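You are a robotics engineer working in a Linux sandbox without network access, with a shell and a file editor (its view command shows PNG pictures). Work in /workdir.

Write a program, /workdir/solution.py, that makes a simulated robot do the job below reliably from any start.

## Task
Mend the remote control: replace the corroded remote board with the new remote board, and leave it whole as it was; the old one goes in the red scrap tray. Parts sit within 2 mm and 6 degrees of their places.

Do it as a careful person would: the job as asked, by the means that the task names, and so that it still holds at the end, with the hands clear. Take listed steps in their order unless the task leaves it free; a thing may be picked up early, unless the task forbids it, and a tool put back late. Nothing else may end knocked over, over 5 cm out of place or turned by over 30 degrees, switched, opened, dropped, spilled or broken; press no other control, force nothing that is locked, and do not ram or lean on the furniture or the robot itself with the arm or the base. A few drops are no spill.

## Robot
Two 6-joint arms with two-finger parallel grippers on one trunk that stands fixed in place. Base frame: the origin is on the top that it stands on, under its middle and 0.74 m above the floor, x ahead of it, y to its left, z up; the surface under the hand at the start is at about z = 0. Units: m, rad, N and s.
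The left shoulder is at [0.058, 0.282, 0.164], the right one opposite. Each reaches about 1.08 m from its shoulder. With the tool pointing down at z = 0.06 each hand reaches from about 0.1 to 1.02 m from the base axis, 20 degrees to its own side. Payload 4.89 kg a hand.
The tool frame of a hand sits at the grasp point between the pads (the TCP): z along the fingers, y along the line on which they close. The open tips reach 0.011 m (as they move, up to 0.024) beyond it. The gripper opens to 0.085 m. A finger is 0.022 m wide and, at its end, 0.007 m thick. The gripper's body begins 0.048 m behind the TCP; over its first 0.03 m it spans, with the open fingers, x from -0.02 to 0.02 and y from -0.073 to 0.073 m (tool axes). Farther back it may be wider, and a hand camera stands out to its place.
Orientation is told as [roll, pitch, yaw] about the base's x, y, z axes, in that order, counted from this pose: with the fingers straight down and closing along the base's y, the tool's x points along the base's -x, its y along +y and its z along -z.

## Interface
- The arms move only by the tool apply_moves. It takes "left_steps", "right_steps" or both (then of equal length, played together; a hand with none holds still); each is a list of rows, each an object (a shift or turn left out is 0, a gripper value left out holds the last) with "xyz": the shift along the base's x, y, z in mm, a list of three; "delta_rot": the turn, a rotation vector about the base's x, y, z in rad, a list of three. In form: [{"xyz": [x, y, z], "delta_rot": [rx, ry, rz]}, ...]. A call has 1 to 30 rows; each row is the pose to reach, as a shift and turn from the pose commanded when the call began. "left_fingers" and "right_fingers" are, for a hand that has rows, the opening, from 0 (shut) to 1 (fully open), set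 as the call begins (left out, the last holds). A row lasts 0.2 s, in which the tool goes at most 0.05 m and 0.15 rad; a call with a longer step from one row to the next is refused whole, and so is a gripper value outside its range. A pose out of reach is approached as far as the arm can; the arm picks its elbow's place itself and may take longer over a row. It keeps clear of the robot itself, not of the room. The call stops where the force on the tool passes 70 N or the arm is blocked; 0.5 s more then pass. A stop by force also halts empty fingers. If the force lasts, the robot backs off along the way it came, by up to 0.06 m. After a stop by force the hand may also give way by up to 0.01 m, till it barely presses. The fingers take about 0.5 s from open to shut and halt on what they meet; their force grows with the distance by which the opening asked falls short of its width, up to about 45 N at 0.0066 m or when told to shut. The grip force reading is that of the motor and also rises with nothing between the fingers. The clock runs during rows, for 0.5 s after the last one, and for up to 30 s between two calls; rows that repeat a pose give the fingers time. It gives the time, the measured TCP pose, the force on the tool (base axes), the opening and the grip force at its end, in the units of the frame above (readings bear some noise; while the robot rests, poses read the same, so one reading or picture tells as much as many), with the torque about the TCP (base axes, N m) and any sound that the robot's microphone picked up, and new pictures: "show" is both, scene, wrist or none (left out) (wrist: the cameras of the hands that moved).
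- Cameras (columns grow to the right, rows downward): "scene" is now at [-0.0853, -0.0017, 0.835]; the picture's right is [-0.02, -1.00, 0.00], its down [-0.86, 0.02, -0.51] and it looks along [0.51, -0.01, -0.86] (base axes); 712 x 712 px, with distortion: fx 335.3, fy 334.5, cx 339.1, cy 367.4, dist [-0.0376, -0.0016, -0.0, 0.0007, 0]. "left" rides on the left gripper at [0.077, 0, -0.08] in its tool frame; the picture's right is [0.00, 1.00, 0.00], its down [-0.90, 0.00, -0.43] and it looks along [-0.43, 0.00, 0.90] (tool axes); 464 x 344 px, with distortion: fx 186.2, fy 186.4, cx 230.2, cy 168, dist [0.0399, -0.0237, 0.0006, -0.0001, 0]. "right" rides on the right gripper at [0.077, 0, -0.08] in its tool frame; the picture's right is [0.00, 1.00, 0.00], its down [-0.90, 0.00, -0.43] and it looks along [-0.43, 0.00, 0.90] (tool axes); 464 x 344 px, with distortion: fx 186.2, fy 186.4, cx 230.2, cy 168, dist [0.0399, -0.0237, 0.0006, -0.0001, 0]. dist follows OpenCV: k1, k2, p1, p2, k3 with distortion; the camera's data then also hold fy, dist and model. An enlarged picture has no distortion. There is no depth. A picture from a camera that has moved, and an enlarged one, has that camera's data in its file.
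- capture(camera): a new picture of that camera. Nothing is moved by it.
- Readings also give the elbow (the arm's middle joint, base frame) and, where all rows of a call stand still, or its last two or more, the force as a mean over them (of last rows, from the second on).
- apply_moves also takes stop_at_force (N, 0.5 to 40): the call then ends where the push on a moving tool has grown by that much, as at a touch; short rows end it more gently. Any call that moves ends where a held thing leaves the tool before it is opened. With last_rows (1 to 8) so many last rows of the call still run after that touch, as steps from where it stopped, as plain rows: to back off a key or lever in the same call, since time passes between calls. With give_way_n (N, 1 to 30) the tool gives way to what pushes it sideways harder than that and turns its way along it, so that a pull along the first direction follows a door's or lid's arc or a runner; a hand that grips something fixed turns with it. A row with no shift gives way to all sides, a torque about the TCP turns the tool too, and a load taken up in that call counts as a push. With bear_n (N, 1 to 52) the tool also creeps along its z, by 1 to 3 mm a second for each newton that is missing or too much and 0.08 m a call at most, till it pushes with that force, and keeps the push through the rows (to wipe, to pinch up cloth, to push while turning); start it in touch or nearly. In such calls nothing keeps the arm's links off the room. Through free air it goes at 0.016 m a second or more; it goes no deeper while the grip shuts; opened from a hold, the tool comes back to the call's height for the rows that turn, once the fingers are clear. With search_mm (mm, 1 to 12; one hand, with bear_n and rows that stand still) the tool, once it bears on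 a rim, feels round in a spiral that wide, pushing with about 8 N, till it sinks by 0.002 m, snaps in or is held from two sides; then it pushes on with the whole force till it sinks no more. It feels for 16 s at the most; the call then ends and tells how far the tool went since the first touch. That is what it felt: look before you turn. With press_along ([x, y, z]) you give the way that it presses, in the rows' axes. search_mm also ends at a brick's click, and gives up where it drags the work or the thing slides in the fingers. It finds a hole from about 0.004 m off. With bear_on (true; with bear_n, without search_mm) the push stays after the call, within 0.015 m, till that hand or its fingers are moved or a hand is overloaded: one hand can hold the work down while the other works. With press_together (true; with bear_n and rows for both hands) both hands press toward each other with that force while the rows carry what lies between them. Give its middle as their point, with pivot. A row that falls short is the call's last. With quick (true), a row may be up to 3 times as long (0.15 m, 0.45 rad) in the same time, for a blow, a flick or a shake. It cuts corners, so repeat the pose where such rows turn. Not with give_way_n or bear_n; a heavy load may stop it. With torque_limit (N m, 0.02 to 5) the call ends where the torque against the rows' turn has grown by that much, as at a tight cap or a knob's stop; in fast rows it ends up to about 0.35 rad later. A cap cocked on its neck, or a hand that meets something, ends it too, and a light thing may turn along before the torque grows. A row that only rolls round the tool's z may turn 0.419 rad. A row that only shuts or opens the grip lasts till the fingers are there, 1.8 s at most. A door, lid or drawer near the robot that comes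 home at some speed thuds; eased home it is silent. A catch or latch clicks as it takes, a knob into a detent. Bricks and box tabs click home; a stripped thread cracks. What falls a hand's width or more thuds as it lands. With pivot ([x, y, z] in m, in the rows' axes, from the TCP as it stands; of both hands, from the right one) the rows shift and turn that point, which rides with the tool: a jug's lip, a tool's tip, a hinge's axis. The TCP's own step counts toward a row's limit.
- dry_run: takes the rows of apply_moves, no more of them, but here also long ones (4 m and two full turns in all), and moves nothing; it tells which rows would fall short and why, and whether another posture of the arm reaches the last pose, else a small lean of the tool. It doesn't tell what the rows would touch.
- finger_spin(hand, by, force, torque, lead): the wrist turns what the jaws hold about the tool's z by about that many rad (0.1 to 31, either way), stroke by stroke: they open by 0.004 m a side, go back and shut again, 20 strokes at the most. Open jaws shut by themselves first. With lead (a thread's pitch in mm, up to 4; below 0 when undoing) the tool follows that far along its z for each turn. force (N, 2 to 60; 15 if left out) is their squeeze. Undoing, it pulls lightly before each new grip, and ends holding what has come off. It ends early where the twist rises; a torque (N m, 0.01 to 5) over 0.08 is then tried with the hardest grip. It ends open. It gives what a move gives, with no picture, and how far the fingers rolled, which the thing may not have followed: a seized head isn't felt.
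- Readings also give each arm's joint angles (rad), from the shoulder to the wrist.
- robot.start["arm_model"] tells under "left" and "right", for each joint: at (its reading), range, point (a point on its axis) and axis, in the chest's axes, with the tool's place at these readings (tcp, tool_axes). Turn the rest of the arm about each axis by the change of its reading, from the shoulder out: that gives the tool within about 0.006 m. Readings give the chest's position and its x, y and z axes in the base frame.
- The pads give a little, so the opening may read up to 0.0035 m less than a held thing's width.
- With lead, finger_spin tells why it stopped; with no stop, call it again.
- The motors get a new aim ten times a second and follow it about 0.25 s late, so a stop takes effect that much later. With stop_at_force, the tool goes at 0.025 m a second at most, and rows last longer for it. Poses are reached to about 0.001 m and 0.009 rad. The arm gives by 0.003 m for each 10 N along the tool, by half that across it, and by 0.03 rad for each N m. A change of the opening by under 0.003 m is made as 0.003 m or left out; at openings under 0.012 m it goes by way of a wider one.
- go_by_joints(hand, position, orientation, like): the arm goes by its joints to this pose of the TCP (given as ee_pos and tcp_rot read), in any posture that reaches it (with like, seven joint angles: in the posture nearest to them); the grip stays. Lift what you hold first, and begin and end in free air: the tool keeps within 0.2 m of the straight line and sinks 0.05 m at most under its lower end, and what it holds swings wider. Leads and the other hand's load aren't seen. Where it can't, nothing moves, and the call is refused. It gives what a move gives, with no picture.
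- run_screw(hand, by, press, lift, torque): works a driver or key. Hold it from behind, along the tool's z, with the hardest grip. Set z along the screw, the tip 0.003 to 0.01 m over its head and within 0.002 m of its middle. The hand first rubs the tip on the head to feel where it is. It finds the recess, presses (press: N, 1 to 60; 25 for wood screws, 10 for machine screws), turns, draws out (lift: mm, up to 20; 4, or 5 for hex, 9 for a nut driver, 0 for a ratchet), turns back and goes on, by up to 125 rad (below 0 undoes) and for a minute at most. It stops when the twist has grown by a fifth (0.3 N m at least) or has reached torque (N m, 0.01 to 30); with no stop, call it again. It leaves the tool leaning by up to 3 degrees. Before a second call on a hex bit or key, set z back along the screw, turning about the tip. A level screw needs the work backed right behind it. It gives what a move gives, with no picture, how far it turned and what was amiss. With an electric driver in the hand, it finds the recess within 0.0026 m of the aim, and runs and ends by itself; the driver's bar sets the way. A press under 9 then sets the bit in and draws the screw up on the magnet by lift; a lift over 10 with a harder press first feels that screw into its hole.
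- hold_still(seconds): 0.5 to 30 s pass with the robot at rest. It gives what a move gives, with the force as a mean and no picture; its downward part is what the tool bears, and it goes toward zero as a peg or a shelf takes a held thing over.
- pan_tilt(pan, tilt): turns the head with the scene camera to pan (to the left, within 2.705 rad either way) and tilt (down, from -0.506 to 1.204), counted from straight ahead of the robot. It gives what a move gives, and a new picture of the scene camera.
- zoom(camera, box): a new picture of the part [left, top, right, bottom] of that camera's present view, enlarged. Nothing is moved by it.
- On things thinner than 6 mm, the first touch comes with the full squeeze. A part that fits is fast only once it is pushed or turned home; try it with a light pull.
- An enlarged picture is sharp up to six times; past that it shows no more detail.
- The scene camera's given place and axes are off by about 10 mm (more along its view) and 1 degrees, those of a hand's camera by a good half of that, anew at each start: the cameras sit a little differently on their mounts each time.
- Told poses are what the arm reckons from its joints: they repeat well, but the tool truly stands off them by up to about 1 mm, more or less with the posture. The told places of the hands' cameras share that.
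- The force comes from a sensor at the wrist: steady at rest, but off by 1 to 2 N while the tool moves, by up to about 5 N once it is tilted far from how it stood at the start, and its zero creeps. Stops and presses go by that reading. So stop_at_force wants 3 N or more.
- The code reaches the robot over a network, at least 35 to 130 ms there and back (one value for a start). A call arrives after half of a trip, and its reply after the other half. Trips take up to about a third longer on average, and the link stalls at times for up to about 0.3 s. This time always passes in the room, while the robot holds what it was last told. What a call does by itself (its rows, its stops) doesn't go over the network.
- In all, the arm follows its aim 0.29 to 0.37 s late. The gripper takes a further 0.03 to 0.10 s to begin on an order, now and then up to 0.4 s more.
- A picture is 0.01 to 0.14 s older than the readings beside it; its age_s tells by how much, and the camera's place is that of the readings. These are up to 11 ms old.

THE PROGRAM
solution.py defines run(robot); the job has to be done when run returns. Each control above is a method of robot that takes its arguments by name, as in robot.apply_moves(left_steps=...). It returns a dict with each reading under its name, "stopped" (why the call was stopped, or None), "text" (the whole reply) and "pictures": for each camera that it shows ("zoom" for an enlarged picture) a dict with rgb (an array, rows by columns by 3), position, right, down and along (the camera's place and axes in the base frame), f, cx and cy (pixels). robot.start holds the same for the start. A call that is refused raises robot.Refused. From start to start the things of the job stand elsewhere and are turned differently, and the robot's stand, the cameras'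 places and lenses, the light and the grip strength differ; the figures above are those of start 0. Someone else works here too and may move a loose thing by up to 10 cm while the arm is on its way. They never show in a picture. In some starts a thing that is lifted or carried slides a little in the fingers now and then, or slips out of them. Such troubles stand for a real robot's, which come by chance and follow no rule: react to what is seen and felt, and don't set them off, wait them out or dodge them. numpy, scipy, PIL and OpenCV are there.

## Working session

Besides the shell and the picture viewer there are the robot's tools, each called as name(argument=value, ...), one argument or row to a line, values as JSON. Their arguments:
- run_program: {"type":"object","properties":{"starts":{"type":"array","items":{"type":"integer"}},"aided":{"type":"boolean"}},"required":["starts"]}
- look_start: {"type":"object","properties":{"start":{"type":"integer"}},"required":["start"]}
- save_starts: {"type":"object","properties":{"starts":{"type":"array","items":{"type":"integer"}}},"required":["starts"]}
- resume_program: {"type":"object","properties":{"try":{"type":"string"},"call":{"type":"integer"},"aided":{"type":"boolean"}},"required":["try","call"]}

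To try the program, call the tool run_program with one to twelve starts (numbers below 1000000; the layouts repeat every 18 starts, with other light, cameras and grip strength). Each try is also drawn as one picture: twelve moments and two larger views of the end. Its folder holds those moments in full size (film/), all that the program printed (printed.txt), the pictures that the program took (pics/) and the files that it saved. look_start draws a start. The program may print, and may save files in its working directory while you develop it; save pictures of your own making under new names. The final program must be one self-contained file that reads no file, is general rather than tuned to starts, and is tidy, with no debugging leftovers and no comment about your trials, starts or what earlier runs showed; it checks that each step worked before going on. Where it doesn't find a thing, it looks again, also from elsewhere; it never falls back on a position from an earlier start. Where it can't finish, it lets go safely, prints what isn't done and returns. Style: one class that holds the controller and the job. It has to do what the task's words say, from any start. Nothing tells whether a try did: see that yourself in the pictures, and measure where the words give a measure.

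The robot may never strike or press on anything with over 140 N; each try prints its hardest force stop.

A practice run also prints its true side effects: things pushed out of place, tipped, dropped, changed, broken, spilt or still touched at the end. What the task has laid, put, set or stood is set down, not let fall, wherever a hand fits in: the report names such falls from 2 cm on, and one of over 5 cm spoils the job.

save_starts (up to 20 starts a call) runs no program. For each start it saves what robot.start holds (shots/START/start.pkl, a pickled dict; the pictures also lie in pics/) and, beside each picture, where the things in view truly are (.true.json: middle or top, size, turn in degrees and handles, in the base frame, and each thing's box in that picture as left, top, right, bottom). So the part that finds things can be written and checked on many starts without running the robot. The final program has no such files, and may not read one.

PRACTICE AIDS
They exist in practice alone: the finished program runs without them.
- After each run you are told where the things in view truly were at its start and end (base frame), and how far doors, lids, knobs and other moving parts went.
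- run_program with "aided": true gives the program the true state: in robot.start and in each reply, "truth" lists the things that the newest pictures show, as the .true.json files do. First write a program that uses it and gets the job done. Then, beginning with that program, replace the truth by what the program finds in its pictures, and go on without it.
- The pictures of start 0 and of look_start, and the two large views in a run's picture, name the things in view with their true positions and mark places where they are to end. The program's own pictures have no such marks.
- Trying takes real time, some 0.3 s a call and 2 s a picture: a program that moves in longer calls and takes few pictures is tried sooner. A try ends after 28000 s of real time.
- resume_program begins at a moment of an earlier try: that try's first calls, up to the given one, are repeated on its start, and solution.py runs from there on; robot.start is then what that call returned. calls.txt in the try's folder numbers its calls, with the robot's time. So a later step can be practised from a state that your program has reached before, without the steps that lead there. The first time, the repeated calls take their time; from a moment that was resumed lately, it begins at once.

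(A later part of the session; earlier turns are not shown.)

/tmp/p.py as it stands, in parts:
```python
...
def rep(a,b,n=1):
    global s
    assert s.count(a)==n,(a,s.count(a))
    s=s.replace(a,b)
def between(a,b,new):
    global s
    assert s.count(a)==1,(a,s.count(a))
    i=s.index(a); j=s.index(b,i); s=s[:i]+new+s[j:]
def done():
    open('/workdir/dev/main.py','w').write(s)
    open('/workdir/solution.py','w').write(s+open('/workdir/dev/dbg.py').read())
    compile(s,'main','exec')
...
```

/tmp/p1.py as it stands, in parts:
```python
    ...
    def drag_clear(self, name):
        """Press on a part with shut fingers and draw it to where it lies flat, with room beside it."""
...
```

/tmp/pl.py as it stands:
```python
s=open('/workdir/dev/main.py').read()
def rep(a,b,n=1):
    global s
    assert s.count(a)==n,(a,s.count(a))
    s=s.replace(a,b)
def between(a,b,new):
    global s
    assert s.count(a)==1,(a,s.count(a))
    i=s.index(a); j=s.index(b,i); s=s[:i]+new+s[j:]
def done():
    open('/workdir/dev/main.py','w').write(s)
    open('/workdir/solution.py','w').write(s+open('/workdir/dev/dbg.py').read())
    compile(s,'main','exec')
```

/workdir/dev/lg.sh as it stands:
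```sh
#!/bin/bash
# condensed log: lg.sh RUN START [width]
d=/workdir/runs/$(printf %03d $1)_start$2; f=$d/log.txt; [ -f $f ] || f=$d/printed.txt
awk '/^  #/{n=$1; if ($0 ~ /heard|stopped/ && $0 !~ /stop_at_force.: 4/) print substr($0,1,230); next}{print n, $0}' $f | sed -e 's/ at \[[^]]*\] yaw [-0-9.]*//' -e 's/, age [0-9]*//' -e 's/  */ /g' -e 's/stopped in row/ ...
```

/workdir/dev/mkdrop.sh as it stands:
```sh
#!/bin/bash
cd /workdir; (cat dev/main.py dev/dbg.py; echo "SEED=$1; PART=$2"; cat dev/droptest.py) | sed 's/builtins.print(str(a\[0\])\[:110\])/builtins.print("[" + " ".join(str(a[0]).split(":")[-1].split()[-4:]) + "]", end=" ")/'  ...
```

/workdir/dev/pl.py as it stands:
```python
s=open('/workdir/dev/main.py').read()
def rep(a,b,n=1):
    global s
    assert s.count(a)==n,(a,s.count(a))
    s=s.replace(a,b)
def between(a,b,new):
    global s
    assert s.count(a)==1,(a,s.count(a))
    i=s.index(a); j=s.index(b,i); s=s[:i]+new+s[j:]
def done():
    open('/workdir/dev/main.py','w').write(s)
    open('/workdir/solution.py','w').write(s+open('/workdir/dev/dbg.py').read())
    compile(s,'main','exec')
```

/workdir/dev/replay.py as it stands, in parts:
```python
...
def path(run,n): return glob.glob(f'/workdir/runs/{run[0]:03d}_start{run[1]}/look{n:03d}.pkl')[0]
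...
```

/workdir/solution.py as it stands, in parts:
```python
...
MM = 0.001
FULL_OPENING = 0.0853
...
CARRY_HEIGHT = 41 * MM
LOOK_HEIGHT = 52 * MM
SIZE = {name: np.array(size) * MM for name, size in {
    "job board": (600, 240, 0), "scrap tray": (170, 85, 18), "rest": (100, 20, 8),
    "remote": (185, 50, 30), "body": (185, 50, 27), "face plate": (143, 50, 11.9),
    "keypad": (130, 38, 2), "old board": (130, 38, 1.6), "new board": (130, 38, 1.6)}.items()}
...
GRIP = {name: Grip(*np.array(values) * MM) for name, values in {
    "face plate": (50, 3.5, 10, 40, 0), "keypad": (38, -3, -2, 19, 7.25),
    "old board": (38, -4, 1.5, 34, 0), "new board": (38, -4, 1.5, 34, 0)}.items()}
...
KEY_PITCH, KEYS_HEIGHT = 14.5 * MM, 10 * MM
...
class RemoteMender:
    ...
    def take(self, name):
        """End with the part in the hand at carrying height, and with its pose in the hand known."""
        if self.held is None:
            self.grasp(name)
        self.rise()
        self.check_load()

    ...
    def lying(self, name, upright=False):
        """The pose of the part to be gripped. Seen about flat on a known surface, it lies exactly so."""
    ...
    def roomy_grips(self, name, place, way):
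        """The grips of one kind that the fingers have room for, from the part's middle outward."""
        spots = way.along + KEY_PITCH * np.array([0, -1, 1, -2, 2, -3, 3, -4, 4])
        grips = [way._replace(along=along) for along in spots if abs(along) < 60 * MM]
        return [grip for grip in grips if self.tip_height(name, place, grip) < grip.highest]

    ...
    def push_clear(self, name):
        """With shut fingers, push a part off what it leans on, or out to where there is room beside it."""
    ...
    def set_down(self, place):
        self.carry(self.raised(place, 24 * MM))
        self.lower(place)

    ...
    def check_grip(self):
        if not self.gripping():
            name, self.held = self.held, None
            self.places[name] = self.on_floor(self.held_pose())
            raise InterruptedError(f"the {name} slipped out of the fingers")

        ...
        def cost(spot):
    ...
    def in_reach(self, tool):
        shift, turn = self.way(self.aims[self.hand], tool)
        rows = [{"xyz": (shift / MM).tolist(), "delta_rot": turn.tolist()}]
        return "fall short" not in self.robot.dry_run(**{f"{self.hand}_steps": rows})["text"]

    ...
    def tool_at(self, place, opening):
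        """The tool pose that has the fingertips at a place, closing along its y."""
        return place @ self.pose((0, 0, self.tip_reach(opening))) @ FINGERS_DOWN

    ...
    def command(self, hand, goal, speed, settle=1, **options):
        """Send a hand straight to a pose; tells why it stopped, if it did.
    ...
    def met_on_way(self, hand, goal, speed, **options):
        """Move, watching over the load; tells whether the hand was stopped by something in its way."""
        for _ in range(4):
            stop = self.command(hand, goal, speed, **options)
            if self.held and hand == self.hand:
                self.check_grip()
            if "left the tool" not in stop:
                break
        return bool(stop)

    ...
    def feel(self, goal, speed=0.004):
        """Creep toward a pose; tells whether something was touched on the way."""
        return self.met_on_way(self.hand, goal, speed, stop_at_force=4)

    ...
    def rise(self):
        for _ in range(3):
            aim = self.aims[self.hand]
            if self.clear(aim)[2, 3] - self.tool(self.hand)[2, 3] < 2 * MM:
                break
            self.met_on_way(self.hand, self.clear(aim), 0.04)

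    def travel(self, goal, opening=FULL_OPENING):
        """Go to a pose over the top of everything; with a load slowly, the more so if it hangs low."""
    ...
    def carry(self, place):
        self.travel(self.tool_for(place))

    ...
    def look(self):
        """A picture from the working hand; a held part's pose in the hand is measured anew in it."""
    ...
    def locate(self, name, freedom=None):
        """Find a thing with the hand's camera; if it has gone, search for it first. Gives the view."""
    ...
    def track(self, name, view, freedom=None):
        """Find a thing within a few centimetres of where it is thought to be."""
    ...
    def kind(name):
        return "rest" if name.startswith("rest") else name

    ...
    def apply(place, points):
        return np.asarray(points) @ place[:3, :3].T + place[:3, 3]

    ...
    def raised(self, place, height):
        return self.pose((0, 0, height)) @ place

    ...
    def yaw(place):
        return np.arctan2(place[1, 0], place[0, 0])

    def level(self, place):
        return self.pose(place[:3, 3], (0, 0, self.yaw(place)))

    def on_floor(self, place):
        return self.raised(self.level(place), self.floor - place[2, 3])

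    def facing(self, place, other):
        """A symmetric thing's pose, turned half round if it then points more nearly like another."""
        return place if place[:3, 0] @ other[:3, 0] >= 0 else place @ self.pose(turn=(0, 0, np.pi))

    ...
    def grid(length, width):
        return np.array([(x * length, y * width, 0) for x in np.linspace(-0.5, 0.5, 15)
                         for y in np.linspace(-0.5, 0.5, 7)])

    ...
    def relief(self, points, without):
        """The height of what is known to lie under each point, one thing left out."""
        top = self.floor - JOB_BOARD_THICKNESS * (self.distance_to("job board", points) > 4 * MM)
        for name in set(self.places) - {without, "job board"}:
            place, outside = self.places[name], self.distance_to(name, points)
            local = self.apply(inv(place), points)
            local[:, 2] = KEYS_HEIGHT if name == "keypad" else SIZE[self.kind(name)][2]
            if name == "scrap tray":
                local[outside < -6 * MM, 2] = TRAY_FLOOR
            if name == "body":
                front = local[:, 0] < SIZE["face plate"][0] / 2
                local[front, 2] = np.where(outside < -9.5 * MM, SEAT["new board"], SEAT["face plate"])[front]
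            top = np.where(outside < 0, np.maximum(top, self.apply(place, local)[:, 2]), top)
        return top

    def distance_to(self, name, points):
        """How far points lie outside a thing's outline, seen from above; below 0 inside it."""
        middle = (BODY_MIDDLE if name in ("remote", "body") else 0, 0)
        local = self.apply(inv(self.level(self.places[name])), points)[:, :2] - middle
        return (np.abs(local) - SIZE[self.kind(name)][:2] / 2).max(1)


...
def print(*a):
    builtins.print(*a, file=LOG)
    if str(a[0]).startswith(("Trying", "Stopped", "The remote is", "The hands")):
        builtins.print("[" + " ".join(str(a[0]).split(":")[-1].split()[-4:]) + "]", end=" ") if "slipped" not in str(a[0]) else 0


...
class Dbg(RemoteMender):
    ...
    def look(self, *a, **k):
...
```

```bash
cd /workdir; cat dev/pl.py - > /tmp/p.py <<'EOF'
between("    def push_clear(self, name):", "    def set_down(self, place):", '''    def drag_clear(self, name):
        """Bear on a part's middle, and draw it off what it leans on, to where there is room beside it."""
        place = self.lying(name)
        middle = self.level(place @ self.pose((0, 0, self.top_of(name)), (0, 0, np.pi / 2)))
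        tool = self.tool_at(self.facing(middle, self.heading()), 0)
        drags = sorted((self.plan_drag(name, place, angle) for angle in np.arange(16) * np.pi / 8),
                       key=lambda drag: drag[0])
        shifts = [shift for _, shift in drags[:6] if self.in_reach(shift @ tool)] or [drags[0][1]]
        shift = shifts[self.misses // 3 % len(shifts)]
        self.travel(self.raised(tool, 18 * MM), opening=0)
        self.feel(self.raised(tool, -8 * MM), speed=0.008)
        self.command(self.hand, shift @ self.aims[self.hand], 0.02, bear_n=5)
        self.places[name] = shift @ self.places[name]
        self.rise()

    def plan_drag(self, name, place, angle):
        """The best shift of a part in one direction that runs into nothing, and its cost."""
        outline = self.apply(place, self.grid(*(SIZE[name][:2] - 4 * MM)))
        way = self.apply(self.pose(turn=(0, 0, self.yaw(place) + angle)), (1, 0, 0))
        overlaps, options = [], []
        for far in np.arange(0, 0.121, 0.01):
            under = self.relief(outline + far * way, name)
            overlaps.append(np.sum(under > outline[:, 2] + 3 * MM))
            if overlaps[-1] > overlaps[0]:
                break
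            shift = self.pose(far * way)
            grips = self.roomy_grips(name, self.on_floor(shift @ place), GRIP[name])
            good = far and grips and np.abs(under - self.floor).max() < MM
            options.append((far + 0.3 / len(grips) if good else 1 - far, shift))
        return min(options, key=lambda option: option[0])

''')
rep('''            self.push_clear(name)
            raise InterruptedError(f"the {name} had to be pushed clear first")''','''            self.drag_clear(name)
            raise InterruptedError(f"the {name} had to be drawn clear first")''')
rep('''KEYS_HEIGHT if name == "keypad" else SIZE[self.kind(name)][2]''','''self.top_of(name)''')
rep('''    @staticmethod
    def pose(shift''','''    def top_of(self, name):
        return KEYS_HEIGHT if name == "keypad" else SIZE[self.kind(name)][2]

    @staticmethod
    def pose(shift''')
# the body may be hidden by the part that is to go in
rep('''        if self.held is None:
            self.locate("body")
        self.take(name)''','''        if self.held is None:
            self.track("body", self.look_at("body"))
        self.take(name)''')
between("        for attempt in range(5):\n            place = self.raised(self.on_floor", "            if self.track(name, view, freedom):", '''        for attempt in range(5):
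            view = self.look_at(name, attempt)
''')
rep('''    def heading(self):''','''    def look_at(self, name, attempt=0):
        """A picture from over a thing's place, or from beside it with a load; each attempt from higher up."""
        place = self.raised(self.on_floor(self.places[name]), 0.02 * (attempt + (not self.calibrated)))
        if self.held:
            beside = (SIZE[self.kind(name)][1] / 2 + 0.042) * (-1) ** attempt
            self.carry(place @ self.pose((0, beside, CARRY_HEIGHT)))
        else:
            self.travel(self.tool_at(place @ self.pose((0.02, 0, LOOK_HEIGHT)), FULL_OPENING))
        return self.look()

    def heading(self):''')
between('''        """Take the best fit as the thing's place, if it is good''', '''        self.places[name] = place if name in''', '''        """Take the best plausible fit as the thing's place, if it is good enough."""
        place, quality = max((hit for hit in found if self.plausible(name, *hit)),
                             key=lambda hit: hit[1], default=(None, 0))
        if quality < needed:
            return False
''')
rep('''    # ------------------------------------------------------------------ fitting edges''','''    def plausible(self, name, place, quality):
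        """A weak fit far off the job board, or where the other board lies, shows something else."""
        twin = self.places.get({"old board": "new board", "new board": "old board"}.get(name))
        if twin is not None and norm((place - twin)[:2, 3]) < 25 * MM:
            return quality > 0.75
        if "job board" in self.places and self.distance_to("job board", place[None, :3, 3])[0] > 0.02:
            return quality > 0.75
        return True

    # ------------------------------------------------------------------ fitting edges''')
done()
EOF
python3 /tmp/p.py; dev/mkdrop.sh 3 '["old board","new board","face plate"]'; sed -i 's/range(5):\n            what/XX/' solution.py; grep -n "def drag_clear" solution.py
```

```text
380:    def drag_clear(self, name):
```

run_program(
  starts=[19,21,23,24,25,26,27,31],
  aided=true,
)

```text
start 19: the program ran to its end; ended at 369 s after 225 calls; force stops 0; side effects: none; picture: runs/057_start19/film.png
truly, at the start (base frame, m): remote body middle [0.338, 0.059, 0.02], turned -130.0 degrees; new remote board middle [0.386, -0.205, 0.016], turned -98.0 degrees; rubber keypad middle [0.351, 0.074, 0.032], turned -130.0 degrees; face plate middle [0.351, 0.074, 0.026], turned -130.0 degrees; red scrap tray top [0.381, 0.22, 0.011], turned 82.0 degrees; remote control leaflet middle [0.625, 0.015, 0.133], turned -90.0 degrees; scrap tray middle [0.381, 0.22, 0.016], turned -98.0 degrees
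truly, at the end (base frame, m): remote body middle [0.338, 0.059, 0.02], turned -131.0 degrees; new remote board middle [0.386, -0.205, 0.016], turned -98.0 degrees; rubber keypad middle [0.351, 0.074, 0.032], turned -131.0 degrees; face plate middle [0.397, 0.15, 0.032], turned 171.0 degrees; corroded remote board middle [0.351, 0.074, 0.026], turned -131.0 degrees; red scrap tray top [0.381, 0.22, 0.011], turned 82.0 degrees; scrap tray middle [0.381, 0.22, 0.016], turned -98.0 degrees; job board middle [0.341, 0.014, 0.008], turned -98.0 degrees; remote control leaflet middle [0.625, 0.015, 0.133], turned -90.0 degrees
drop face plate by body #100 [hand cannot reach there.] [hand cannot reach there.] [hand cannot reach there.] [be drawn clear first.] ok 103
drop face plate by scrap tray #206 [find the face plate]

start 21: the program ran to its end; ended at 360 s after 211 calls; force stops 0; side effects: rc face is still touched; picture: runs/057_start21/film.png
truly, at the start (base frame, m): remote body middle [0.297, -0.048, 0.02], turned -70.0 degrees; new remote board middle [0.428, -0.211, 0.016], turned -88.0 degrees; rubber keypad middle [0.29, -0.03, 0.032], turned -70.0 degrees; face plate middle [0.29, -0.03, 0.026], turned -70.0 degrees; red scrap tray top [0.345, 0.206, 0.011], turned 92.0 degrees; remote control leaflet middle [0.608, 0.041, 0.133], turned -91.0 degrees; scrap tray middle [0.345, 0.206, 0.016], turned -88.0 degrees; job board middle [0.344, -0.005, 0.008], turned -88.0 degrees
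truly, at the end (base frame, m): remote body middle [0.296, -0.049, 0.02], turned -70.0 degrees; new remote board middle [0.428, -0.211, 0.016], turned -87.0 degrees; rubber keypad middle [0.29, -0.03, 0.032], turned -70.0 degrees; face plate middle [0.312, -0.191, 0.061], turned -96.0 degrees; corroded remote board middle [0.29, -0.03, 0.026], turned -70.0 degrees; red scrap tray top [0.345, 0.206, 0.011], turned 92.0 degrees; job board middle [0.344, -0.005, 0.008], turned -88.0 degrees; remote control leaflet middle [0.608, 0.041, 0.133], turned -91.0 degrees; scrap tray middle [0.345, 0.206, 0.016], turned -88.0 degrees
drop face plate by rest 0 #109 ok 13
drop face plate by body #125 ok 21
drop face plate by body #149 ok 25
drop face plate by rest 0 #178 ok 13
drop face plate by rest 1 #194 ok 17

start 23: the program ran to its end; ended at 568 s after 377 calls; force stops 0; side effects: none; picture: runs/057_start23/film.png
truly, at the start (base frame, m): remote body middle [0.317, 0.098, 0.02], turned -82.0 degrees; new remote board middle [0.383, -0.136, 0.016], turned -89.0 degrees; rubber keypad middle [0.314, 0.118, 0.032], turned -82.0 degrees; face plate middle [0.314, 0.118, 0.026], turned -82.0 degrees; red scrap tray top [0.308, 0.282, 0.011], turned 91.0 degrees; remote control leaflet middle [0.548, 0.092, 0.133], turned -91.0 degrees; blue t-shirt middle [0.454, 0.701, 0.046], its own corners (two of the hem, then the upper outer ends) [[0.411, 0.603, 0.002], [0.43, 0.635, 0.001], [0.494, 0.605, 0.03], [0.479, 0.605, 0.004]], the middle of its top edge [0.475, 0.76, 0.079], 13% lying open; job board middle [0.303, 0.072, 0.008], turned -89.0 degrees; scrap tray middle [0.308, 0.282, 0.016], turned -89.0 degrees
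truly, at the end (base frame, m): remote body middle [0.315, 0.096, 0.02], turned -82.0 degrees; new remote board middle [0.383, -0.136, 0.016], turned -89.0 degrees; rubber keypad middle [0.313, 0.116, 0.032], turned -82.0 degrees; face plate middle [0.278, 0.214, 0.013], turned -177.0 degrees; corroded remote board middle [0.313, 0.116, 0.026], turned -82.0 degrees; red scrap tray top [0.301, 0.287, 0.011], turned 90.0 degrees; scrap tray middle [0.301, 0.287, 0.016], turned -90.0 degrees; job board middle [0.303, 0.072, 0.008], turned -89.0 degrees; remote control leaflet middle [0.548, 0.092, 0.133], turned -91.0 degrees
drop face plate by rest 0 #100 ok 18
drop face plate by scrap tray #121 [hand cannot reach there.] [hand cannot reach there.] [hand cannot reach there.] [be drawn clear first.] [be drawn clear first.] [be drawn clear first.] [be drawn clear first.] [be drawn clear first.] [be drawn clear first.] [be drawn clear first.] [be drawn clear first.] [be drawn clear first.] [be drawn clear first.] [be drawn clear first.] [Stopped could not take]

start 24: the program ran to its end; ended at 723 s after 427 calls; force stops 0; side effects: rc scrap is still touched; picture: runs/057_start24/film.png
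truly, at the start (base frame, m): remote body middle [0.332, -0.004, 0.02], turned -103.0 degrees; new remote board middle [0.406, -0.196, 0.016], turned -90.0 degrees; rubber keypad middle [0.337, 0.016, 0.032], turned -103.0 degrees; face plate middle [0.337, 0.016, 0.026], turned -103.0 degrees; red scrap tray top [0.342, 0.224, 0.011], turned 90.0 degrees; remote control leaflet middle [0.598, 0.077, 0.133], turned -85.0 degrees; scrap tray middle [0.342, 0.224, 0.016], turned -90.0 degrees; blue t-shirt middle [0.504, 0.651, 0.046], its own corners (two of the hem, then the upper outer ends) [[0.461, 0.553, 0.002], [0.48, 0.585, 0.001], [0.544, 0.555, 0.03], [0.529, 0.555, 0.004]], the middle of its top edge [0.525, 0.71, 0.079], 13% lying open; job board middle [0.332, 0.014, 0.008], turned -90.0 degrees
truly, at the end (base frame, m): remote body middle [0.332, -0.004, 0.02], turned -103.0 degrees; new remote board middle [0.406, -0.196, 0.016], turned -90.0 degrees; rubber keypad middle [0.331, -0.196, 0.02], turned -90.0 degrees; face plate middle [0.257, -0.197, 0.013], turned -90.0 degrees; corroded remote board middle [0.349, 0.153, 0.008], turned 6.0 degrees; red scrap tray top [0.342, 0.224, 0.011], turned 90.0 degrees; scrap tray middle [0.342, 0.224, 0.016], turned -90.0 degrees; job board middle [0.332, 0.014, 0.008], turned -90.0 degrees; remote control leaflet middle [0.598, 0.077, 0.133], turned -85.0 degrees
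drop old board by rest 2 #161 ok 14
drop old board by body #179 [as the tool got.] [as the tool got.] ok 38
drop old board by rest 2 #220 [out of the fingers.] ok 29
drop old board by scrap tray #253 ok 16
drop old board by scrap tray #272 [be drawn clear first.] [be drawn clear first.] [be drawn clear first.] [be drawn clear first.] [as the tool got.] [as the tool got.] [as the tool got.] [be drawn clear first.] [as the tool got.] [as the tool got.] [as the tool got.] [be drawn clear first.] [as the tool got.] [as the tool got.] [Stopped could not take]

start 25: the program ran to its end; ended at 485 s after 291 calls; force stops 0; side effects: none; picture: runs/057_start25/film.png
truly, at the start (base frame, m): remote body middle [0.284, 0.037, 0.02], turned -124.0 degrees; new remote board middle [0.364, -0.142, 0.016], turned -92.0 degrees; rubber keypad middle [0.295, 0.054, 0.032], turned -124.0 degrees; face plate middle [0.295, 0.054, 0.026], turned -124.0 degrees; red scrap tray top [0.31, 0.28, 0.011], turned 88.0 degrees; remote control leaflet middle [0.544, -0.043, 0.133], turned -92.0 degrees; scrap tray middle [0.31, 0.28, 0.016], turned -92.0 degrees; blue t-shirt middle [0.454, 0.701, 0.046], its own corners (two of the hem, then the upper outer ends) [[0.411, 0.603, 0.002], [0.43, 0.635, 0.001], [0.494, 0.605, 0.03], [0.479, 0.605, 0.004]], the middle of its top edge [0.475, 0.76, 0.079], 13% lying open; job board middle [0.295, 0.07, 0.008], turned -92.0 degrees
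truly, at the end (base frame, m): remote body middle [0.284, 0.037, 0.02], turned -124.0 degrees; new remote board middle [0.364, -0.142, 0.016], turned -92.0 degrees; rubber keypad middle [0.296, 0.053, 0.032], turned -124.0 degrees; face plate middle [0.279, 0.105, 0.027], turned -145.0 degrees; corroded remote board middle [0.296, 0.053, 0.026], turned -124.0 degrees; red scrap tray top [0.31, 0.28, 0.011], turned 88.0 degrees; job board middle [0.295, 0.07, 0.008], turned -92.0 degrees; scrap tray middle [0.31, 0.28, 0.016], turned -92.0 degrees; remote control leaflet middle [0.544, -0.043, 0.133], turned -92.0 degrees
drop face plate by scrap tray #100 ok 13
drop face plate by body #116 [hand cannot reach there.] [hand cannot reach there.] [hand cannot reach there.] [be drawn clear first.] [hand cannot reach there.] [hand cannot reach there.] [hand cannot reach there.] [be drawn clear first.] [hand cannot reach there.] [hand cannot reach there.] [hand cannot reach there.] [be drawn clear first.] [hand cannot reach there.] [hand cannot reach there.] [Stopped could not take]

start 26: the program ran to its end; ended at 601 s after 374 calls; force stops 0; side effects: none; picture: runs/057_start26/film.png
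truly, at the start (base frame, m): remote body middle [0.259, -0.012, 0.02], turned -90.0 degrees; new remote board middle [0.396, -0.209, 0.016], turned -94.0 degrees; rubber keypad middle [0.259, 0.008, 0.032], turned -90.0 degrees; face plate middle [0.259, 0.008, 0.026], turned -90.0 degrees; red scrap tray top [0.36, 0.214, 0.011], turned 86.0 degrees; remote control leaflet middle [0.625, -0.076, 0.133], turned -90.0 degrees; scrap tray middle [0.36, 0.214, 0.016], turned -94.0 degrees; job board middle [0.336, 0.006, 0.008], turned -94.0 degrees
truly, at the end (base frame, m): remote body middle [0.26, -0.003, 0.02], turned -88.0 degrees; new remote board middle [0.396, -0.209, 0.016], turned -94.0 degrees; rubber keypad middle [0.248, -0.2, 0.02], turned -94.0 degrees; face plate middle [0.323, -0.205, 0.013], turned -94.0 degrees; corroded remote board middle [0.287, -0.172, 0.014], turned -94.0 degrees; red scrap tray top [0.36, 0.214, 0.011], turned 86.0 degrees; job board middle [0.336, 0.006, 0.008], turned -94.0 degrees; scrap tray middle [0.36, 0.214, 0.016], turned -94.0 degrees; remote control leaflet middle [0.625, -0.076, 0.133], turned -90.0 degrees
drop old board by rest 2 #152 [be drawn clear first.] [be drawn clear first.] [be drawn clear first.] [be drawn clear first.] [be drawn clear first.] [be drawn clear first.] [be drawn clear first.] [be drawn clear first.] [be drawn clear first.] [be drawn clear first.] [be drawn clear first.] [be drawn clear first.] [be drawn clear first.] [find the old board]

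start 27: the program ran to its end; ended at 626 s after 318 calls; force stops 0; side effects: none; picture: runs/057_start27/film.png
truly, at the start (base frame, m): remote body middle [0.305, 0.049, 0.02], turned -116.0 degrees; new remote board middle [0.423, -0.212, 0.016], turned -90.0 degrees; rubber keypad middle [0.314, 0.067, 0.032], turned -116.0 degrees; face plate middle [0.314, 0.067, 0.026], turned -116.0 degrees; red scrap tray top [0.356, 0.208, 0.011], turned 90.0 degrees; remote control leaflet middle [0.619, 0.057, 0.133], turned -89.0 degrees; job board middle [0.347, -0.002, 0.008], turned -90.0 degrees; blue t-shirt middle [0.504, 0.651, 0.046], its own corners (two of the hem, then the upper outer ends) [[0.461, 0.553, 0.002], [0.48, 0.585, 0.001], [0.544, 0.555, 0.03], [0.529, 0.555, 0.004]], the middle of its top edge [0.525, 0.71, 0.079], 13% lying open
truly, at the end (base frame, m): remote body middle [0.303, 0.05, 0.02], turned -116.0 degrees; new remote board middle [0.423, -0.212, 0.016], turned -90.0 degrees; rubber keypad middle [0.347, -0.212, 0.02], turned -90.0 degrees; face plate middle [0.27, -0.212, 0.013], turned -92.0 degrees; corroded remote board middle [0.277, -0.217, 0.019], turned -106.0 degrees; red scrap tray top [0.356, 0.208, 0.011], turned 90.0 degrees; blue t-shirt middle [0.504, 0.651, 0.046], its own corners (two of the hem, then the upper outer ends) [[0.461, 0.553, 0.002], [0.48, 0.585, 0.001], [0.544, 0.555, 0.03], [0.529, 0.555, 0.004]], the middle of its top edge [0.525, 0.71, 0.079], 13% lying open; scrap tray middle [0.356, 0.208, 0.016], turned -90.0 degrees
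[out of the fingers.] drop old board by rest 2 #164 [longer where it was.] [longer where it was.] [longer where it was.] [be drawn clear first.] [find the old board]

start 31: the program ran to its end; ended at 588 s after 395 calls; force stops 0; side effects: rc body is still touched; picture: runs/057_start31/film.png
truly, at the start (base frame, m): remote body middle [0.264, 0.095, 0.02], turned -46.0 degrees; new remote board middle [0.317, -0.149, 0.016], turned -92.0 degrees; rubber keypad middle [0.25, 0.109, 0.032], turned -46.0 degrees; face plate middle [0.25, 0.109, 0.026], turned -46.0 degrees; red scrap tray top [0.265, 0.273, 0.011], turned 88.0 degrees; remote control leaflet middle [0.506, 0.125, 0.133], turned -91.0 degrees; scrap tray middle [0.265, 0.273, 0.016], turned -92.0 degrees; blue t-shirt middle [0.404, 0.701, 0.046], its own corners (two of the hem, then the upper outer ends) [[0.361, 0.603, 0.002], [0.38, 0.635, 0.001], [0.444, 0.605, 0.03], [0.429, 0.605, 0.004]], the middle of its top edge [0.425, 0.76, 0.079], 13% lying open
truly, at the end (base frame, m): remote body middle [0.262, 0.094, 0.02], turned -46.0 degrees; new remote board middle [0.317, -0.149, 0.016], turned -92.0 degrees; rubber keypad middle [0.241, -0.146, 0.02], turned -92.0 degrees; face plate middle [0.166, -0.145, 0.013], turned -92.0 degrees; corroded remote board middle [0.232, 0.043, 0.008], turned -47.0 degrees; red scrap tray top [0.265, 0.273, 0.011], turned 88.0 degrees; job board middle [0.248, 0.063, 0.008], turned -92.0 degrees; remote control leaflet middle [0.506, 0.125, 0.133], turned -91.0 degrees; scrap tray middle [0.265, 0.273, 0.016], turned -92.0 degrees
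drop old board by body #166 ok 14
drop old board by body #184 [be drawn clear first.] [be drawn clear first.] [be drawn clear first.] [be drawn clear first.] [be drawn clear first.] [be drawn clear first.] [be drawn clear first.] [be drawn clear first.] [be drawn clear first.] [be drawn clear first.] [be drawn clear first.] [be drawn clear first.] [be drawn clear first.] [as the tool got.] [Stopped could not take]
```

```bash
cd /workdir; grep -B3 -A1 "bear_n" runs/057_start31/log.txt | cut -c1-175 | head -12; dev/lg.sh 57 31 | grep -m6 -A1 "drawn" | grep ACCEPT; grep "ACCEPT.*old board" runs/057_start31/log.txt | sed -n 4,10p | cut -c1-140; echo;  grep -B2 "bear_n" runs/057_start23/log.txt | cut -c1-175 | head -8; grep "ACCEPT.*face plate" runs/057_start23/log.txt | tail -12 | cut -c1-140 | head -5;  grep -B3 -m1 "cannot reach" runs/057_start25/log.txt | cut -c1-175
```

```text
  #196 310s l n17 [0.2332, 0.0441, 0.0794] [0.0, 0.004, -2.384] F[0.0, 0.3, -0.4] w0.0 g30.8 {'left_fingers': 0.0} 
  #197 312s l n7 [0.2331, 0.0439, 0.0502] [0.0, 0.004, -2.382] F[0.2, 0.0, 0.3] w0.0 g30.6 {'stop_at_force': 7} 
  #198 315s l n18 [0.2336, 0.0439, 0.0327] [0.0, 0.004, -2.382] F[0.0, 0.0, 0.5] w0.0 g27.9 {'stop_at_force': 4} ['stopped in row 14 (left hand): the force on the tool changed
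  #199 317s l n4 [0.2237, 0.0443, 0.0324] [0.0, 0.002, -2.382] F[2.9, 0.8, 4.3] w0.0 g27.9 {'bear_n': 5} 
  #200 319s l n7 [0.2227, 0.0446, 0.0772] [-0.004, -0.002, -2.382] F[0.0, 0.0, -0.7] w0.0 g30.2  
--
  #212 332s l n15 [0.2336, 0.044, 0.0794] [0.005, -0.004, -2.386] F[0.0, -0.3, -0.1] w0.0 g30.8 {'left_fingers': 0.0} 
  #213 334s l n7 [0.2334, 0.044, 0.0501] [0.005, -0.004, -2.384] F[-0.6, 0.2, 0.1] w0.0 g31.0 {'stop_at_force': 7} 
  #214 337s l n18 [0.2339, 0.0438, 0.0327] [0.005, -0.004, -2.384] F[-0.3, 0.6, 0.9] w0.0 g27.3 {'stop_at_force': 4} ['stopped in row 14 (left hand): the force on the tool cha
  #215 339s l n4 [0.2248, 0.0439, 0.0326] [0.009, 0.0, -2.384] F[2.9, 0.2, 4.7] w0.0 g28.4 {'bear_n': 5} 
  #216 341s l n7 [0.2231, 0.0441, 0.0781] [0.005, -0.003, -2.384] F[-0.2, 0.0, -0.7] w0.0 g30.4  
--
#204 ACCEPT [0.89, 0.31, 0.26] old board tilt 0.3 | ERR xy [-0.8 0.2] z -1.4 yaw 0.3 (tilt 0)
#219 ACCEPT [0.9, 0.34, 0.27] old board tilt 0.3 | ERR xy [-0.9 0.2] z -1.4 yaw 0.4 (tilt 0)
#235 ACCEPT [0.87, 0.33, 0.3] old board tilt 0.6 | ERR xy [-0.2 0.1] z -0.9 yaw 0.3 (tilt 0)
#251 ACCEPT [0.89, 0.33, 0.31] old board tilt 0.4 | ERR xy [-0. 0.3] z -1.1 yaw 0.4 (tilt 0)
#267 ACCEPT [0.89, 0.33, 0.3] old board tilt 0.2 | ERR xy [-0.3 0.1] z -1.4 yaw 0.4 (tilt 0)
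#283 ACCEPT [0.89, 0.33, 0.31] old board tilt 0.1 | ERR xy [-0.3 -0.1] z -1.6 yaw 0.3 (tilt 0)
 ACCEPT [0.87, 0.31, 0.25] old board at [202.7  86.9  17.8] yaw -78.4 tilt 15.4 | ERR xy [ 0.7 -0.1] z 10.8 yaw -0.4 (tilt 16, age 0)
 ACCEPT [0.29, 0.28, 0.1, 0.29] old board at [233.2  44.2   5.7] yaw -46.6 tilt 0.4 | ERR xy [-0.8  0.2] z -1.3 yaw 0.4 (tilt 0, age 0)
 ACCEPT [0.89, 0.31, 0.26] old board at [233.2  44.2   5.6] yaw -46.7 tilt 0.3 | ERR xy [-0.8  0.2] z -1.4 yaw 0.3 (tilt 0, age 0)
 ACCEPT [0.9, 0.34, 0.27] old board at [233.1  44.2   5.6] yaw -46.6 tilt 0.3 | ERR xy [-0.9  0.2] z -1.4 yaw 0.4 (tilt 0, age 0)
 ACCEPT [0.87, 0.33, 0.3] old board at [232.8  44.1   6.1] yaw -46.7 tilt 0.6 | ERR xy [-0.2  0.1] z -0.9 yaw 0.3 (tilt 0, age 0)
 ACCEPT [0.89, 0.33, 0.31] old board at [233.   44.3   5.9] yaw -46.6 tilt 0.4 | ERR xy [-0.   0.3] z -1.1 yaw 0.4 (tilt 0, age 0)
 ACCEPT [0.89, 0.33, 0.3] old board at [232.7  44.1   5.6] yaw -46.6 tilt 0.2 | ERR xy [-0.3  0.1] z -1.4 yaw 0.4 (tilt 0, age 0)

  #217 328s l n4 [0.3178, 0.2168, 0.0682] [0.003, -0.002, -1.541] F[-0.2, -0.2, 0.4] w0.0 g25.1 {'stop_at_force': 7} 
  #218 331s l n18 [0.3185, 0.2167, 0.0555] [0.003, 0.0, -1.541] F[-1.1, -0.3, 0.4] w0.0 g22.1 {'stop_at_force': 4} ['stopped in row 10 (left hand): the force on the tool chang
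  #219 337s l n30 [0.2025, 0.2125, 0.05] [0.003, -0.002, -1.541] F[-0.3, 0.3, 0.1] w0.0 g24.9 {'bear_n': 5} 
  #220 338s l n2 [0.1979, 0.2125, 0.0468] [0.003, -0.002, -1.541] F[0.2, 0.1, 0.4] w0.0 g24.6 {'bear_n': 5} 
--
  #235 360s l n4 [0.2966, 0.2175, 0.067] [-0.003, 0.002, -1.598] F[-0.4, -0.5, 0.3] w0.0 g23.2 {'stop_at_force': 7} 
  #236 364s l n18 [0.2968, 0.2177, 0.0509] [-0.003, 0.002, -1.598] F[-0.2, 0.6, 1.9] w0.0 g23.0 {'stop_at_force': 4} ['stopped in row 13 (left hand): the force on the tool cha
  #237 370s l n30 [0.1885, 0.2215, 0.0408] [-0.003, 0.002, -1.598] F[0.4, -0.7, 0.0] w0.0 g23.0 {'bear_n': 5} 
 ACCEPT [0.4, 0.34, 0.31, 0.25] face plate at [295.9 214.2  14.3] yaw -1.8 tilt 15.9 | ERR xy [-1.1  0.2] z 7.3 yaw -0.8 (tilt 16, age 0)
 ACCEPT [0.64, 0.25, 0.25, 0.4] face plate at [296.5 214.7  13.8] yaw -1.7 tilt 15.9 | ERR xy [-0.5  0.7] z 6.8 yaw -0.7 (tilt 16, age 0)
 ACCEPT [0.85, 0.32, 0.3, 0.29] face plate at [277.8 217.    7.5] yaw 2.2 tilt 0.3 | ERR xy [-1.2  2. ] z 0.5 yaw -0.8 (tilt 0, age 0)
 ACCEPT [1.0, 0.29, 0.29] face plate at [278.3 217.5   6.6] yaw 2.3 tilt 0.2 | ERR xy [-0.7  2.5] z -0.4 yaw -0.7 (tilt 0, age 0)
 ACCEPT [1.0, 0.29, 0.29] face plate at [278.1 217.    6.8] yaw 2.4 tilt 0.1 | ERR xy [-0.9  2. ] z -0.2 yaw -0.6 (tilt 0, age 0)
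  #130 247s l n3 [0.272, 0.1143, 0.0781] [0.511, -0.016, -2.519] F[0.7, -0.9, 0.3] w0.058 g0.0  
  #131 248s l n3 [0.272, 0.1143, 0.0781] [0.511, -0.016, -2.519] F[0.6, -1.0, 0.4] w0.058 g0.1  
  #132 249s l n3 [0.272, 0.1144, 0.0782] [0.511, -0.016, -2.519] F[0.5, -0.9, 0.6] w0.058 g0.2  
Trying again to take: the hand cannot reach there.
```

```bash
cd /workdir; cat dev/pl.py - > /tmp/p.py <<'EOF'
old=open('/workdir/dev/main_v4.py').read()
i=old.index("    def push_clear(self, name):"); j=old.index("    def set_down(self, place):")
between("    def drag_clear(self, name):", "    def set_down(self, place):", old[i:j])
rep('''            self.drag_clear(name)
            raise InterruptedError(f"the {name} had to be drawn clear first")''','''            self.push_clear(name)
            raise InterruptedError(f"the {name} had to be pushed clear first")''')
rep('''local[:, 2] = self.top_of(name)''','''local[:, 2] = KEYS_HEIGHT if name == "keypad" else SIZE[self.kind(name)][2]''')
rep('''    def top_of(self, name):
        return KEYS_HEIGHT if name == "keypad" else SIZE[self.kind(name)][2]

''','')
done()
EOF
python3 /tmp/p.py
python3 - <<'EOF'
import glob,re,os
for d in sorted(glob.glob('/workdir/runs/0[3-9]*')):
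    f=d+'/log.txt'
    if not os.path.exists(f): f=d+'/printed.txt'
    if not os.path.exists(f): continue
    L=open(f).read().split('\n')
    src=open(d+'/solution.py').read() if os.path.exists(d+'/solution.py') else ''
    for i,l in enumerate(L):
        if 'left the tool' in l or (l.startswith('  #') and 'stopped' in l and 'held' in l):
            pass
    for i,l in enumerate(L):
        if 'slipped out' in l and not any('DROP' in x for x in L[max(0,i-5):i]):
            prev=[x for x in L[max(0,i-4):i] if x.startswith('  #')]
            print(os.path.basename(d), l.split(':')[0][16:40], '|', l.split(':')[-1][5:16], '|', (re.sub(r'\[[-\d., ]*\] F',' F',prev[-2])[2:120] if len(prev)>1 else ''))
EOF
```

```text
031_start10 take the keypad out | keypad slip | #91 153s l n13 [0.3265, -0.0861, 0.0739]  F[0.1, -0.1, -1.0] w0.016 g0.0  ['stopped in row 6 (left hand): the held thi
033_start12 fit the keypad | keypad slip | #201 316s l n7 [0.3382, -0.0609, 0.0772]  F[-0.6, 1.0, -0.7] w0.016 g0.1  ['stopped in row 7 (left hand): the held thi
033_start18 fit the keypad | keypad slip | #192 286s l n3 [0.2216, 0.064, 0.0729]  F[0.5, -0.2, 0.1] w0.0164 g0.0  ['stopped in row 3 (left hand): the held thing
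033_start20 fit the keypad | keypad slip | #185 323s l n14 [0.2426, 0.1036, 0.0766]  F[-0.1, -0.2, 0.1] w0.0156 g0.1  ['stopped in row 14 (left hand): the held t
035_start12 pad slipped out of the f | ost the key | #3 317s l n6 [0.3385, -0.0614, 0.0779]  F[-0.4, -0.3, -0.4] w0.016 g0.1  ['stopped in row 6 (left hand): the held thin
038_start24 take the keypad out | keypad slip | #84 155s l n30 [0.3149, -0.0771, 0.0766]  F[-0.6, 0.0, 0.5] w0.0155 g0.1  ['stopped in row 12 (left hand): the held th
038_start26 take the keypad out | keypad slip | #101 176s l n13 [0.3215, -0.2103, 0.048]  F[0.7, -0.5, 1.3] w0.0175 g0.7 {'stop_at_force': 4} ['stopped in row 10 (lef
038_start27 fit the keypad | keypad slip | #175 297s l n15 [0.301, 0.0382, 0.0747]  F[0.0, -0.4, 0.2] w0.0167 g0.0  ['stopped in row 15 (left hand): the held thi
039_start27 pad slipped out of the f | ost the key | #3 299s l n22 [0.2994, 0.0388, 0.0751]  F[0.2, -0.3, -0.3] w0.0167 g0.1  ['stopped in row 22 (left hand): the held thi
042_start12 IN17 | keypad slip | #124 206s l n3 [0.3284, -0.041, 0.0727]  F[-0.2, -0.3, 0.2] w0.0168 g0.0  ['stopped in row 3 (left hand): the held thi
042_start27 plate | face plate  | #61 112s l n8 [0.273, -0.2137, 0.0415]  F[0.0, 0.1, 1.4] w0.0403 g0.2 {'stop_at_force': 7} ['stopped in row 8 (left ha
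042_start31 IN17 | keypad slip | #299 488s l n6 [0.1882, 0.0179, 0.0704]  F[0.0, 0.4, -0.5] w0.0161 g0.0  ['stopped in row 6 (left hand): the held thin
042_start31 OUT17 | keypad slip | #494 768s l n30 [0.2358, 0.0815, 0.0737]  F[0.1, 0.9, 0.2] w0.0164 g0.1  ['stopped in row 9 (left hand): the held thin
043_start37 take the keypad out | keypad slip | #90 165s l n16 [0.2919, -0.1847, 0.0766]  F[0.3, 0.2, 0.6] w0.0104 g0.1  ['stopped in row 14 (left hand): the held thi
043_start43 fit the keypad | keypad slip | #189 325s l n3 [0.2894, 0.0487, 0.0728]  F[-0.9, -0.3, 0.4] w0.0096 g0.1  ['stopped in row 3 (left hand): the held thi
045_start12 IN | keypad slip | #397 621s l n7 [0.3493, -0.0482, 0.0748]  F[-0.7, 0.1, -0.1] w0.0125 g0.1  ['stopped in row 5 (left hand): the held th
045_start12 IN | keypad slip | #572 884s l n7 [0.3418, -0.0595, 0.0764]  F[-0.9, 0.3, -0.2] w0.012 g0.1  ['stopped in row 6 (left hand): the held thi
045_start24 IN | keypad slip | #325 555s l n4 [0.3354, 0.0104, 0.0761]  F[-0.9, -0.2, 0.0] w0.0112 g0.0  ['stopped in row 4 (left hand): the held thi
045_start24 IN | keypad slip | #414 697s l n3 [0.3311, -0.01, 0.0732]  F[0.0, -0.1, -0.4] w0.0139 g0.0  ['stopped in row 1 (left hand): the held thin
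045_start29 OUT | keypad slip | #108 177s l n11 [0.3237, -0.1941, 0.0747]  F[-0.2, 0.1, -0.3] w0.012 g0.1  ['stopped in row 9 (left hand): the held th
045_start29 IN | keypad slip | #315 498s l n10 [0.2901, -0.1173, 0.075]  F[-0.6, -0.3, 0.2] w0.0144 g0.0  ['stopped in row 7 (left hand): the held th
045_start31 IN | keypad slip | #197 320s l n14 [0.1919, -0.0928, 0.0727]  F[-0.3, -0.2, -0.1] w0.0127 g0.0  ['stopped in row 4 (left hand): the held 
045_start37 OUT | keypad slip | #95 175s l n4 [0.2351, -0.1925, 0.0743]  F[0.4, 0.2, 0.3] w0.0112 g0.1  ['stopped in row 4 (left hand): the held thing
045_start43 IN | keypad slip | #265 443s l n11 [0.2708, 0.0108, 0.0742]  F[-1.3, 0.5, -0.4] w0.0143 g0.1  ['stopped in row 10 (left hand): the held t
046_start29 OUT | keypad slip | #159 271s l n26 [0.3252, -0.2261, 0.0771]  F[-0.5, 0.3, -0.4] w0.0192 g0.0  ['stopped in row 26 (left hand): the held 
048_start12 IN | keypad slip | #334 555s l n7 [0.3521, -0.0452, 0.0762]  F[-0.5, 0.1, -0.5] w0.0153 g0.0  ['stopped in row 5 (left hand): the held th
049_start27 put the old board in the | old board s | #182 317s l n22 [0.3448, -0.0069, 0.0682]  F[0.0, 0.5, -0.4] w0.034 g0.1  ['stopped in row 10 (left hand): the held th
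049_start29 put the old board in the | old board s | #155 262s l n23 [0.3842, 0.1225, 0.0691]  F[-0.4, -0.3, -0.1] w0.0336 g0.0  ['stopped in row 23 (left hand): the held 
052_start49 fit the keypad | keypad slip | #220 373s l n14 [0.2509, -0.0736, 0.0686]  F[-0.5, 0.0, 1.8] w0.0189 g0.0  ['stopped in row 5 (left hand): the held th
053_start30 take | old board s | #292 476s l n7 [0.4096, -0.2812, 0.0586]  F[-0.6, 0.2, -0.5] w0.0327 g0.0  ['stopped in row 5 (left hand): the held th
053_start35 take | old board s | #170 288s l n7 [0.3594, 0.0854, 0.0491]  F[-0.3, 0.0, 0.1] w0.0337 g0.1  ['stopped in row 4 (left hand): the held thin
053_start38 take | old board s | #236 386s l n7 [0.1895, 0.0255, 0.0689]  F[0.4, 0.4, -1.0] w0.0335 g0.1  ['stopped in row 7 (left hand): the held thin
054_start23 fit the new board | new board s | #378 619s l n7 [0.3625, -0.0583, 0.0565]  F[0.2, -0.6, -0.7] w0.0332 g0.0  ['stopped in row 5 (left hand): the held th
054_start23 fit the new board | new board s | #399 650s l n7 [0.361, -0.0579, 0.0532]  F[0.2, 0.4, -0.1] w0.0332 g0.1  ['stopped in row 5 (left hand): the held thin
054_start24 take the keypad out | keypad slip | #119 215s l n3 [0.3531, 0.013, 0.0619]  F[-1.0, -0.5, 0.8] w0.0139 g0.1 {'stop_at_force': 7} ['stopped in row 3 (left 
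054_start24 fit the keypad | keypad slip | #396 661s l n1 [0.3293, -0.0138, 0.0745]  F[-1.1, 0.1, 0.1] w0.0149 g0.1 {'show': 'wrist'} ['stopped in row 1 (left ha
055_start68 take the keypad out | keypad slip | 
056_start18 fit the new board | new board s | #438 670s l n7 [0.3189, -0.0161, 0.055]  F[0.2, 0.5, -0.7] w0.0293 g0.1  ['stopped in row 5 (left hand): the held thin
056_start18 fit the new board | new board s | #484 734s l n8 [0.3617, -0.0669, 0.0685]  F[-0.5, 1.1, -0.1] w0.0316 g0.0  ['stopped in row 8 (left hand): the held th
056_start21 put the old board in the | old board s | #245 402s l n6 [0.2943, 0.0707, 0.0512]  F[0.9, -0.3, -0.5] w0.0316 g0.0  ['stopped in row 4 (left hand): the held thi
056_start24 fit the new board | new board s | #281 479s l n6 [0.3902, -0.1294, 0.0518]  F[-1.2, -0.1, -0.7] w0.0329 g0.1  ['stopped in row 4 (left hand): the held t
056_start24 fit the new board | new board s | #298 508s l n6 [0.3878, -0.0999, 0.0667]  F[-0.5, 0.6, -0.3] w0.0332 g0.0  ['stopped in row 5 (left hand): the held th
056_start24 fit the new board | new board s | #357 604s l n6 [0.3821, -0.1064, 0.0585]  F[-1.3, 0.0, -0.6] w0.0341 g0.1  ['stopped in row 5 (left hand): the held th
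056_start24 fit the new board | new board s | #399 673s l n6 [0.3763, -0.106, 0.0519]  F[-0.5, 0.6, -0.6] w0.0341 g0.1  ['stopped in row 4 (left hand): the held thi
056_start26 put the old board in the | old board s | #219 368s l n6 [0.281, 0.1194, 0.0487]  F[-0.4, -0.7, -0.8] w0.0316 g0.1  ['stopped in row 3 (left hand): the held thi
057_start24 take | old board s | #233 408s l n5 [0.2756, -0.1656, 0.0657]  F[-0.5, -0.1, -1.2] w0.0329 g0.0  ['stopped in row 5 (left hand): the held t
057_start27 plate | face plate  | #68 127s l n16 [0.272, -0.2075, 0.0707]  F[0.5, 0.0, -0.3] w0.0403 g0.1  ['stopped in row 15 (left hand): the held thi
```

```bash
cd /workdir; grep -n "^  #2[12][0-9] \|HOLD" runs/052_start49/log.txt | awk -F: '$1>250 && $1<290' | cut -c1-190 | head -24; head -3 runs/055_start68/calls.txt | cut -c1-250; grep -n -i "left the" runs/055_start68/calls.txt | cut -c1-250 | head; sed -n 84,104p runs/055_start68/calls.txt | cut -c1-140
```

```text
270:  #210 356s l n2 [0.2406, -0.155, 0.0789] [-0.002, -0.003, -1.625] F[-0.5, 0.0, 0.8] w0.0459 g0.0 {'left_fingers': 0.539} 
271:  #211 358s l n6 [0.2408, -0.1547, 0.0564] [-0.002, -0.003, -1.625] F[-0.2, 0.4, 0.6] w0.0459 g0.0 {'stop_at_force': 7} 
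272:  #212 360s l n5 [0.2407, -0.1546, 0.0452] [-0.002, -0.003, -1.625] F[-0.5, -0.1, 0.4] w0.0459 g0.0 {'stop_at_force': 7} 
273:  #213 360s l n1 [0.2407, -0.1546, 0.0453] [-0.002, -0.003, -1.625] F[-0.3, -0.2, 0.6] w0.0459 g0.0 {'show': 'wrist'} 
275:  #214 362s l n5 [0.2407, -0.1548, 0.0343] [-0.002, -0.003, -1.625] F[0.1, 0.8, 0.8] w0.0459 g0.0 {'stop_at_force': 7} 
276:  #215 364s l n4 [0.241, -0.155, 0.035] [0.0, -0.003, -1.625] F[0.9, 0.5, 3.7] w0.0301 g2.6 {'left_fingers': 0.343} 
277:  #216 366s l n4 [0.2407, -0.1545, 0.0434] [-0.002, -0.003, -1.625] F[0.2, 0.7, 0.6] w0.0301 g2.1  
278:  #217 368s l n4 [0.2407, -0.1545, 0.0432] [-0.002, -0.003, -1.625] F[0.4, 0.8, 0.5] w0.022 g14.9 {'left_fingers': 0.223} 
279:  #218 369s l n5 [0.2404, -0.1547, 0.0681] [-0.002, -0.003, -1.625] F[-0.2, 0.3, -0.1] w0.022 g15.0  
280:  #219 370s l n1 [0.2404, -0.1547, 0.0679] [-0.002, -0.003, -1.625] F[-0.1, 0.3, -0.1] w0.022 g15.0 {'show': 'wrist'} 
281: HOLD [ 7.8  1.1 22.1  0.1 -2.9  9.8] keypad at [ 241.8 -147.1   45.8] yaw -93.7 tilt 0.4 | ERR xy [ 0.8 -1.1] z 0.8 yaw -0.7 (tilt 0, age 0)
282:  #220 373s l n14 [0.2509, -0.0736, 0.0686] [-0.004, -0.003, -1.349] F[-0.5, 0.0, 1.8] w0.0189 g0.0  ['stopped in row 5 (left hand): the held thing left the tool; the comman']
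283:  #221 374s l n1 [0.2507, -0.0733, 0.0685] [-0.004, -0.002, -1.349] F[-0.4, 0.1, 1.0] w0.0189 g0.0  
285:  #222 375s l n3 [0.2506, -0.0735, 0.0789] [-0.004, -0.002, -1.349] F[-0.6, -0.1, 0.3] w0.0189 g0.1  
286:  #223 377s l n6 [0.2631, 0.0941, 0.0795] [-0.004, -0.002, -0.799] F[0.5, 0.0, 1.4] w0.0853 g0.0 {'left_fingers': 1.0} 
287:  #224 379s l n4 [0.2644, 0.0938, 0.0694] [-0.004, -0.002, -0.801] F[-0.2, 0.8, 0.1] w0.0853 g0.1 {'stop_at_force': 7} 
288:  #225 380s l n1 [0.2644, 0.0938, 0.0694] [-0.004, -0.002, -0.801] F[-0.4, 0.8, 0.1] w0.0853 g0.0 {'show': 'wrist'} 
1 2.5 s apply_moves
2 3.9 s apply_moves
3 5.8 s apply_moves
84 147.8 s apply_moves
85 149.0 s apply_moves
86 150.5 s apply_moves
87 151.5 s apply_moves
88 154.0 s apply_moves
89 156.2 s apply_moves
90 157.5 s apply_moves
91 158.4 s apply_moves
92 159.9 s apply_moves
93 161.0 s apply_moves
94 162.6 s apply_moves
95 164.3 s apply_moves
96 165.2 s apply_moves
97 166.7 s apply_moves
98 168.4 s apply_moves
99 169.9 s apply_moves
100 171.7 s apply_moves
101 172.6 s apply_moves
102 179.8 s apply_moves
103 180.8 s apply_moves
104 182.1 s apply_moves
```

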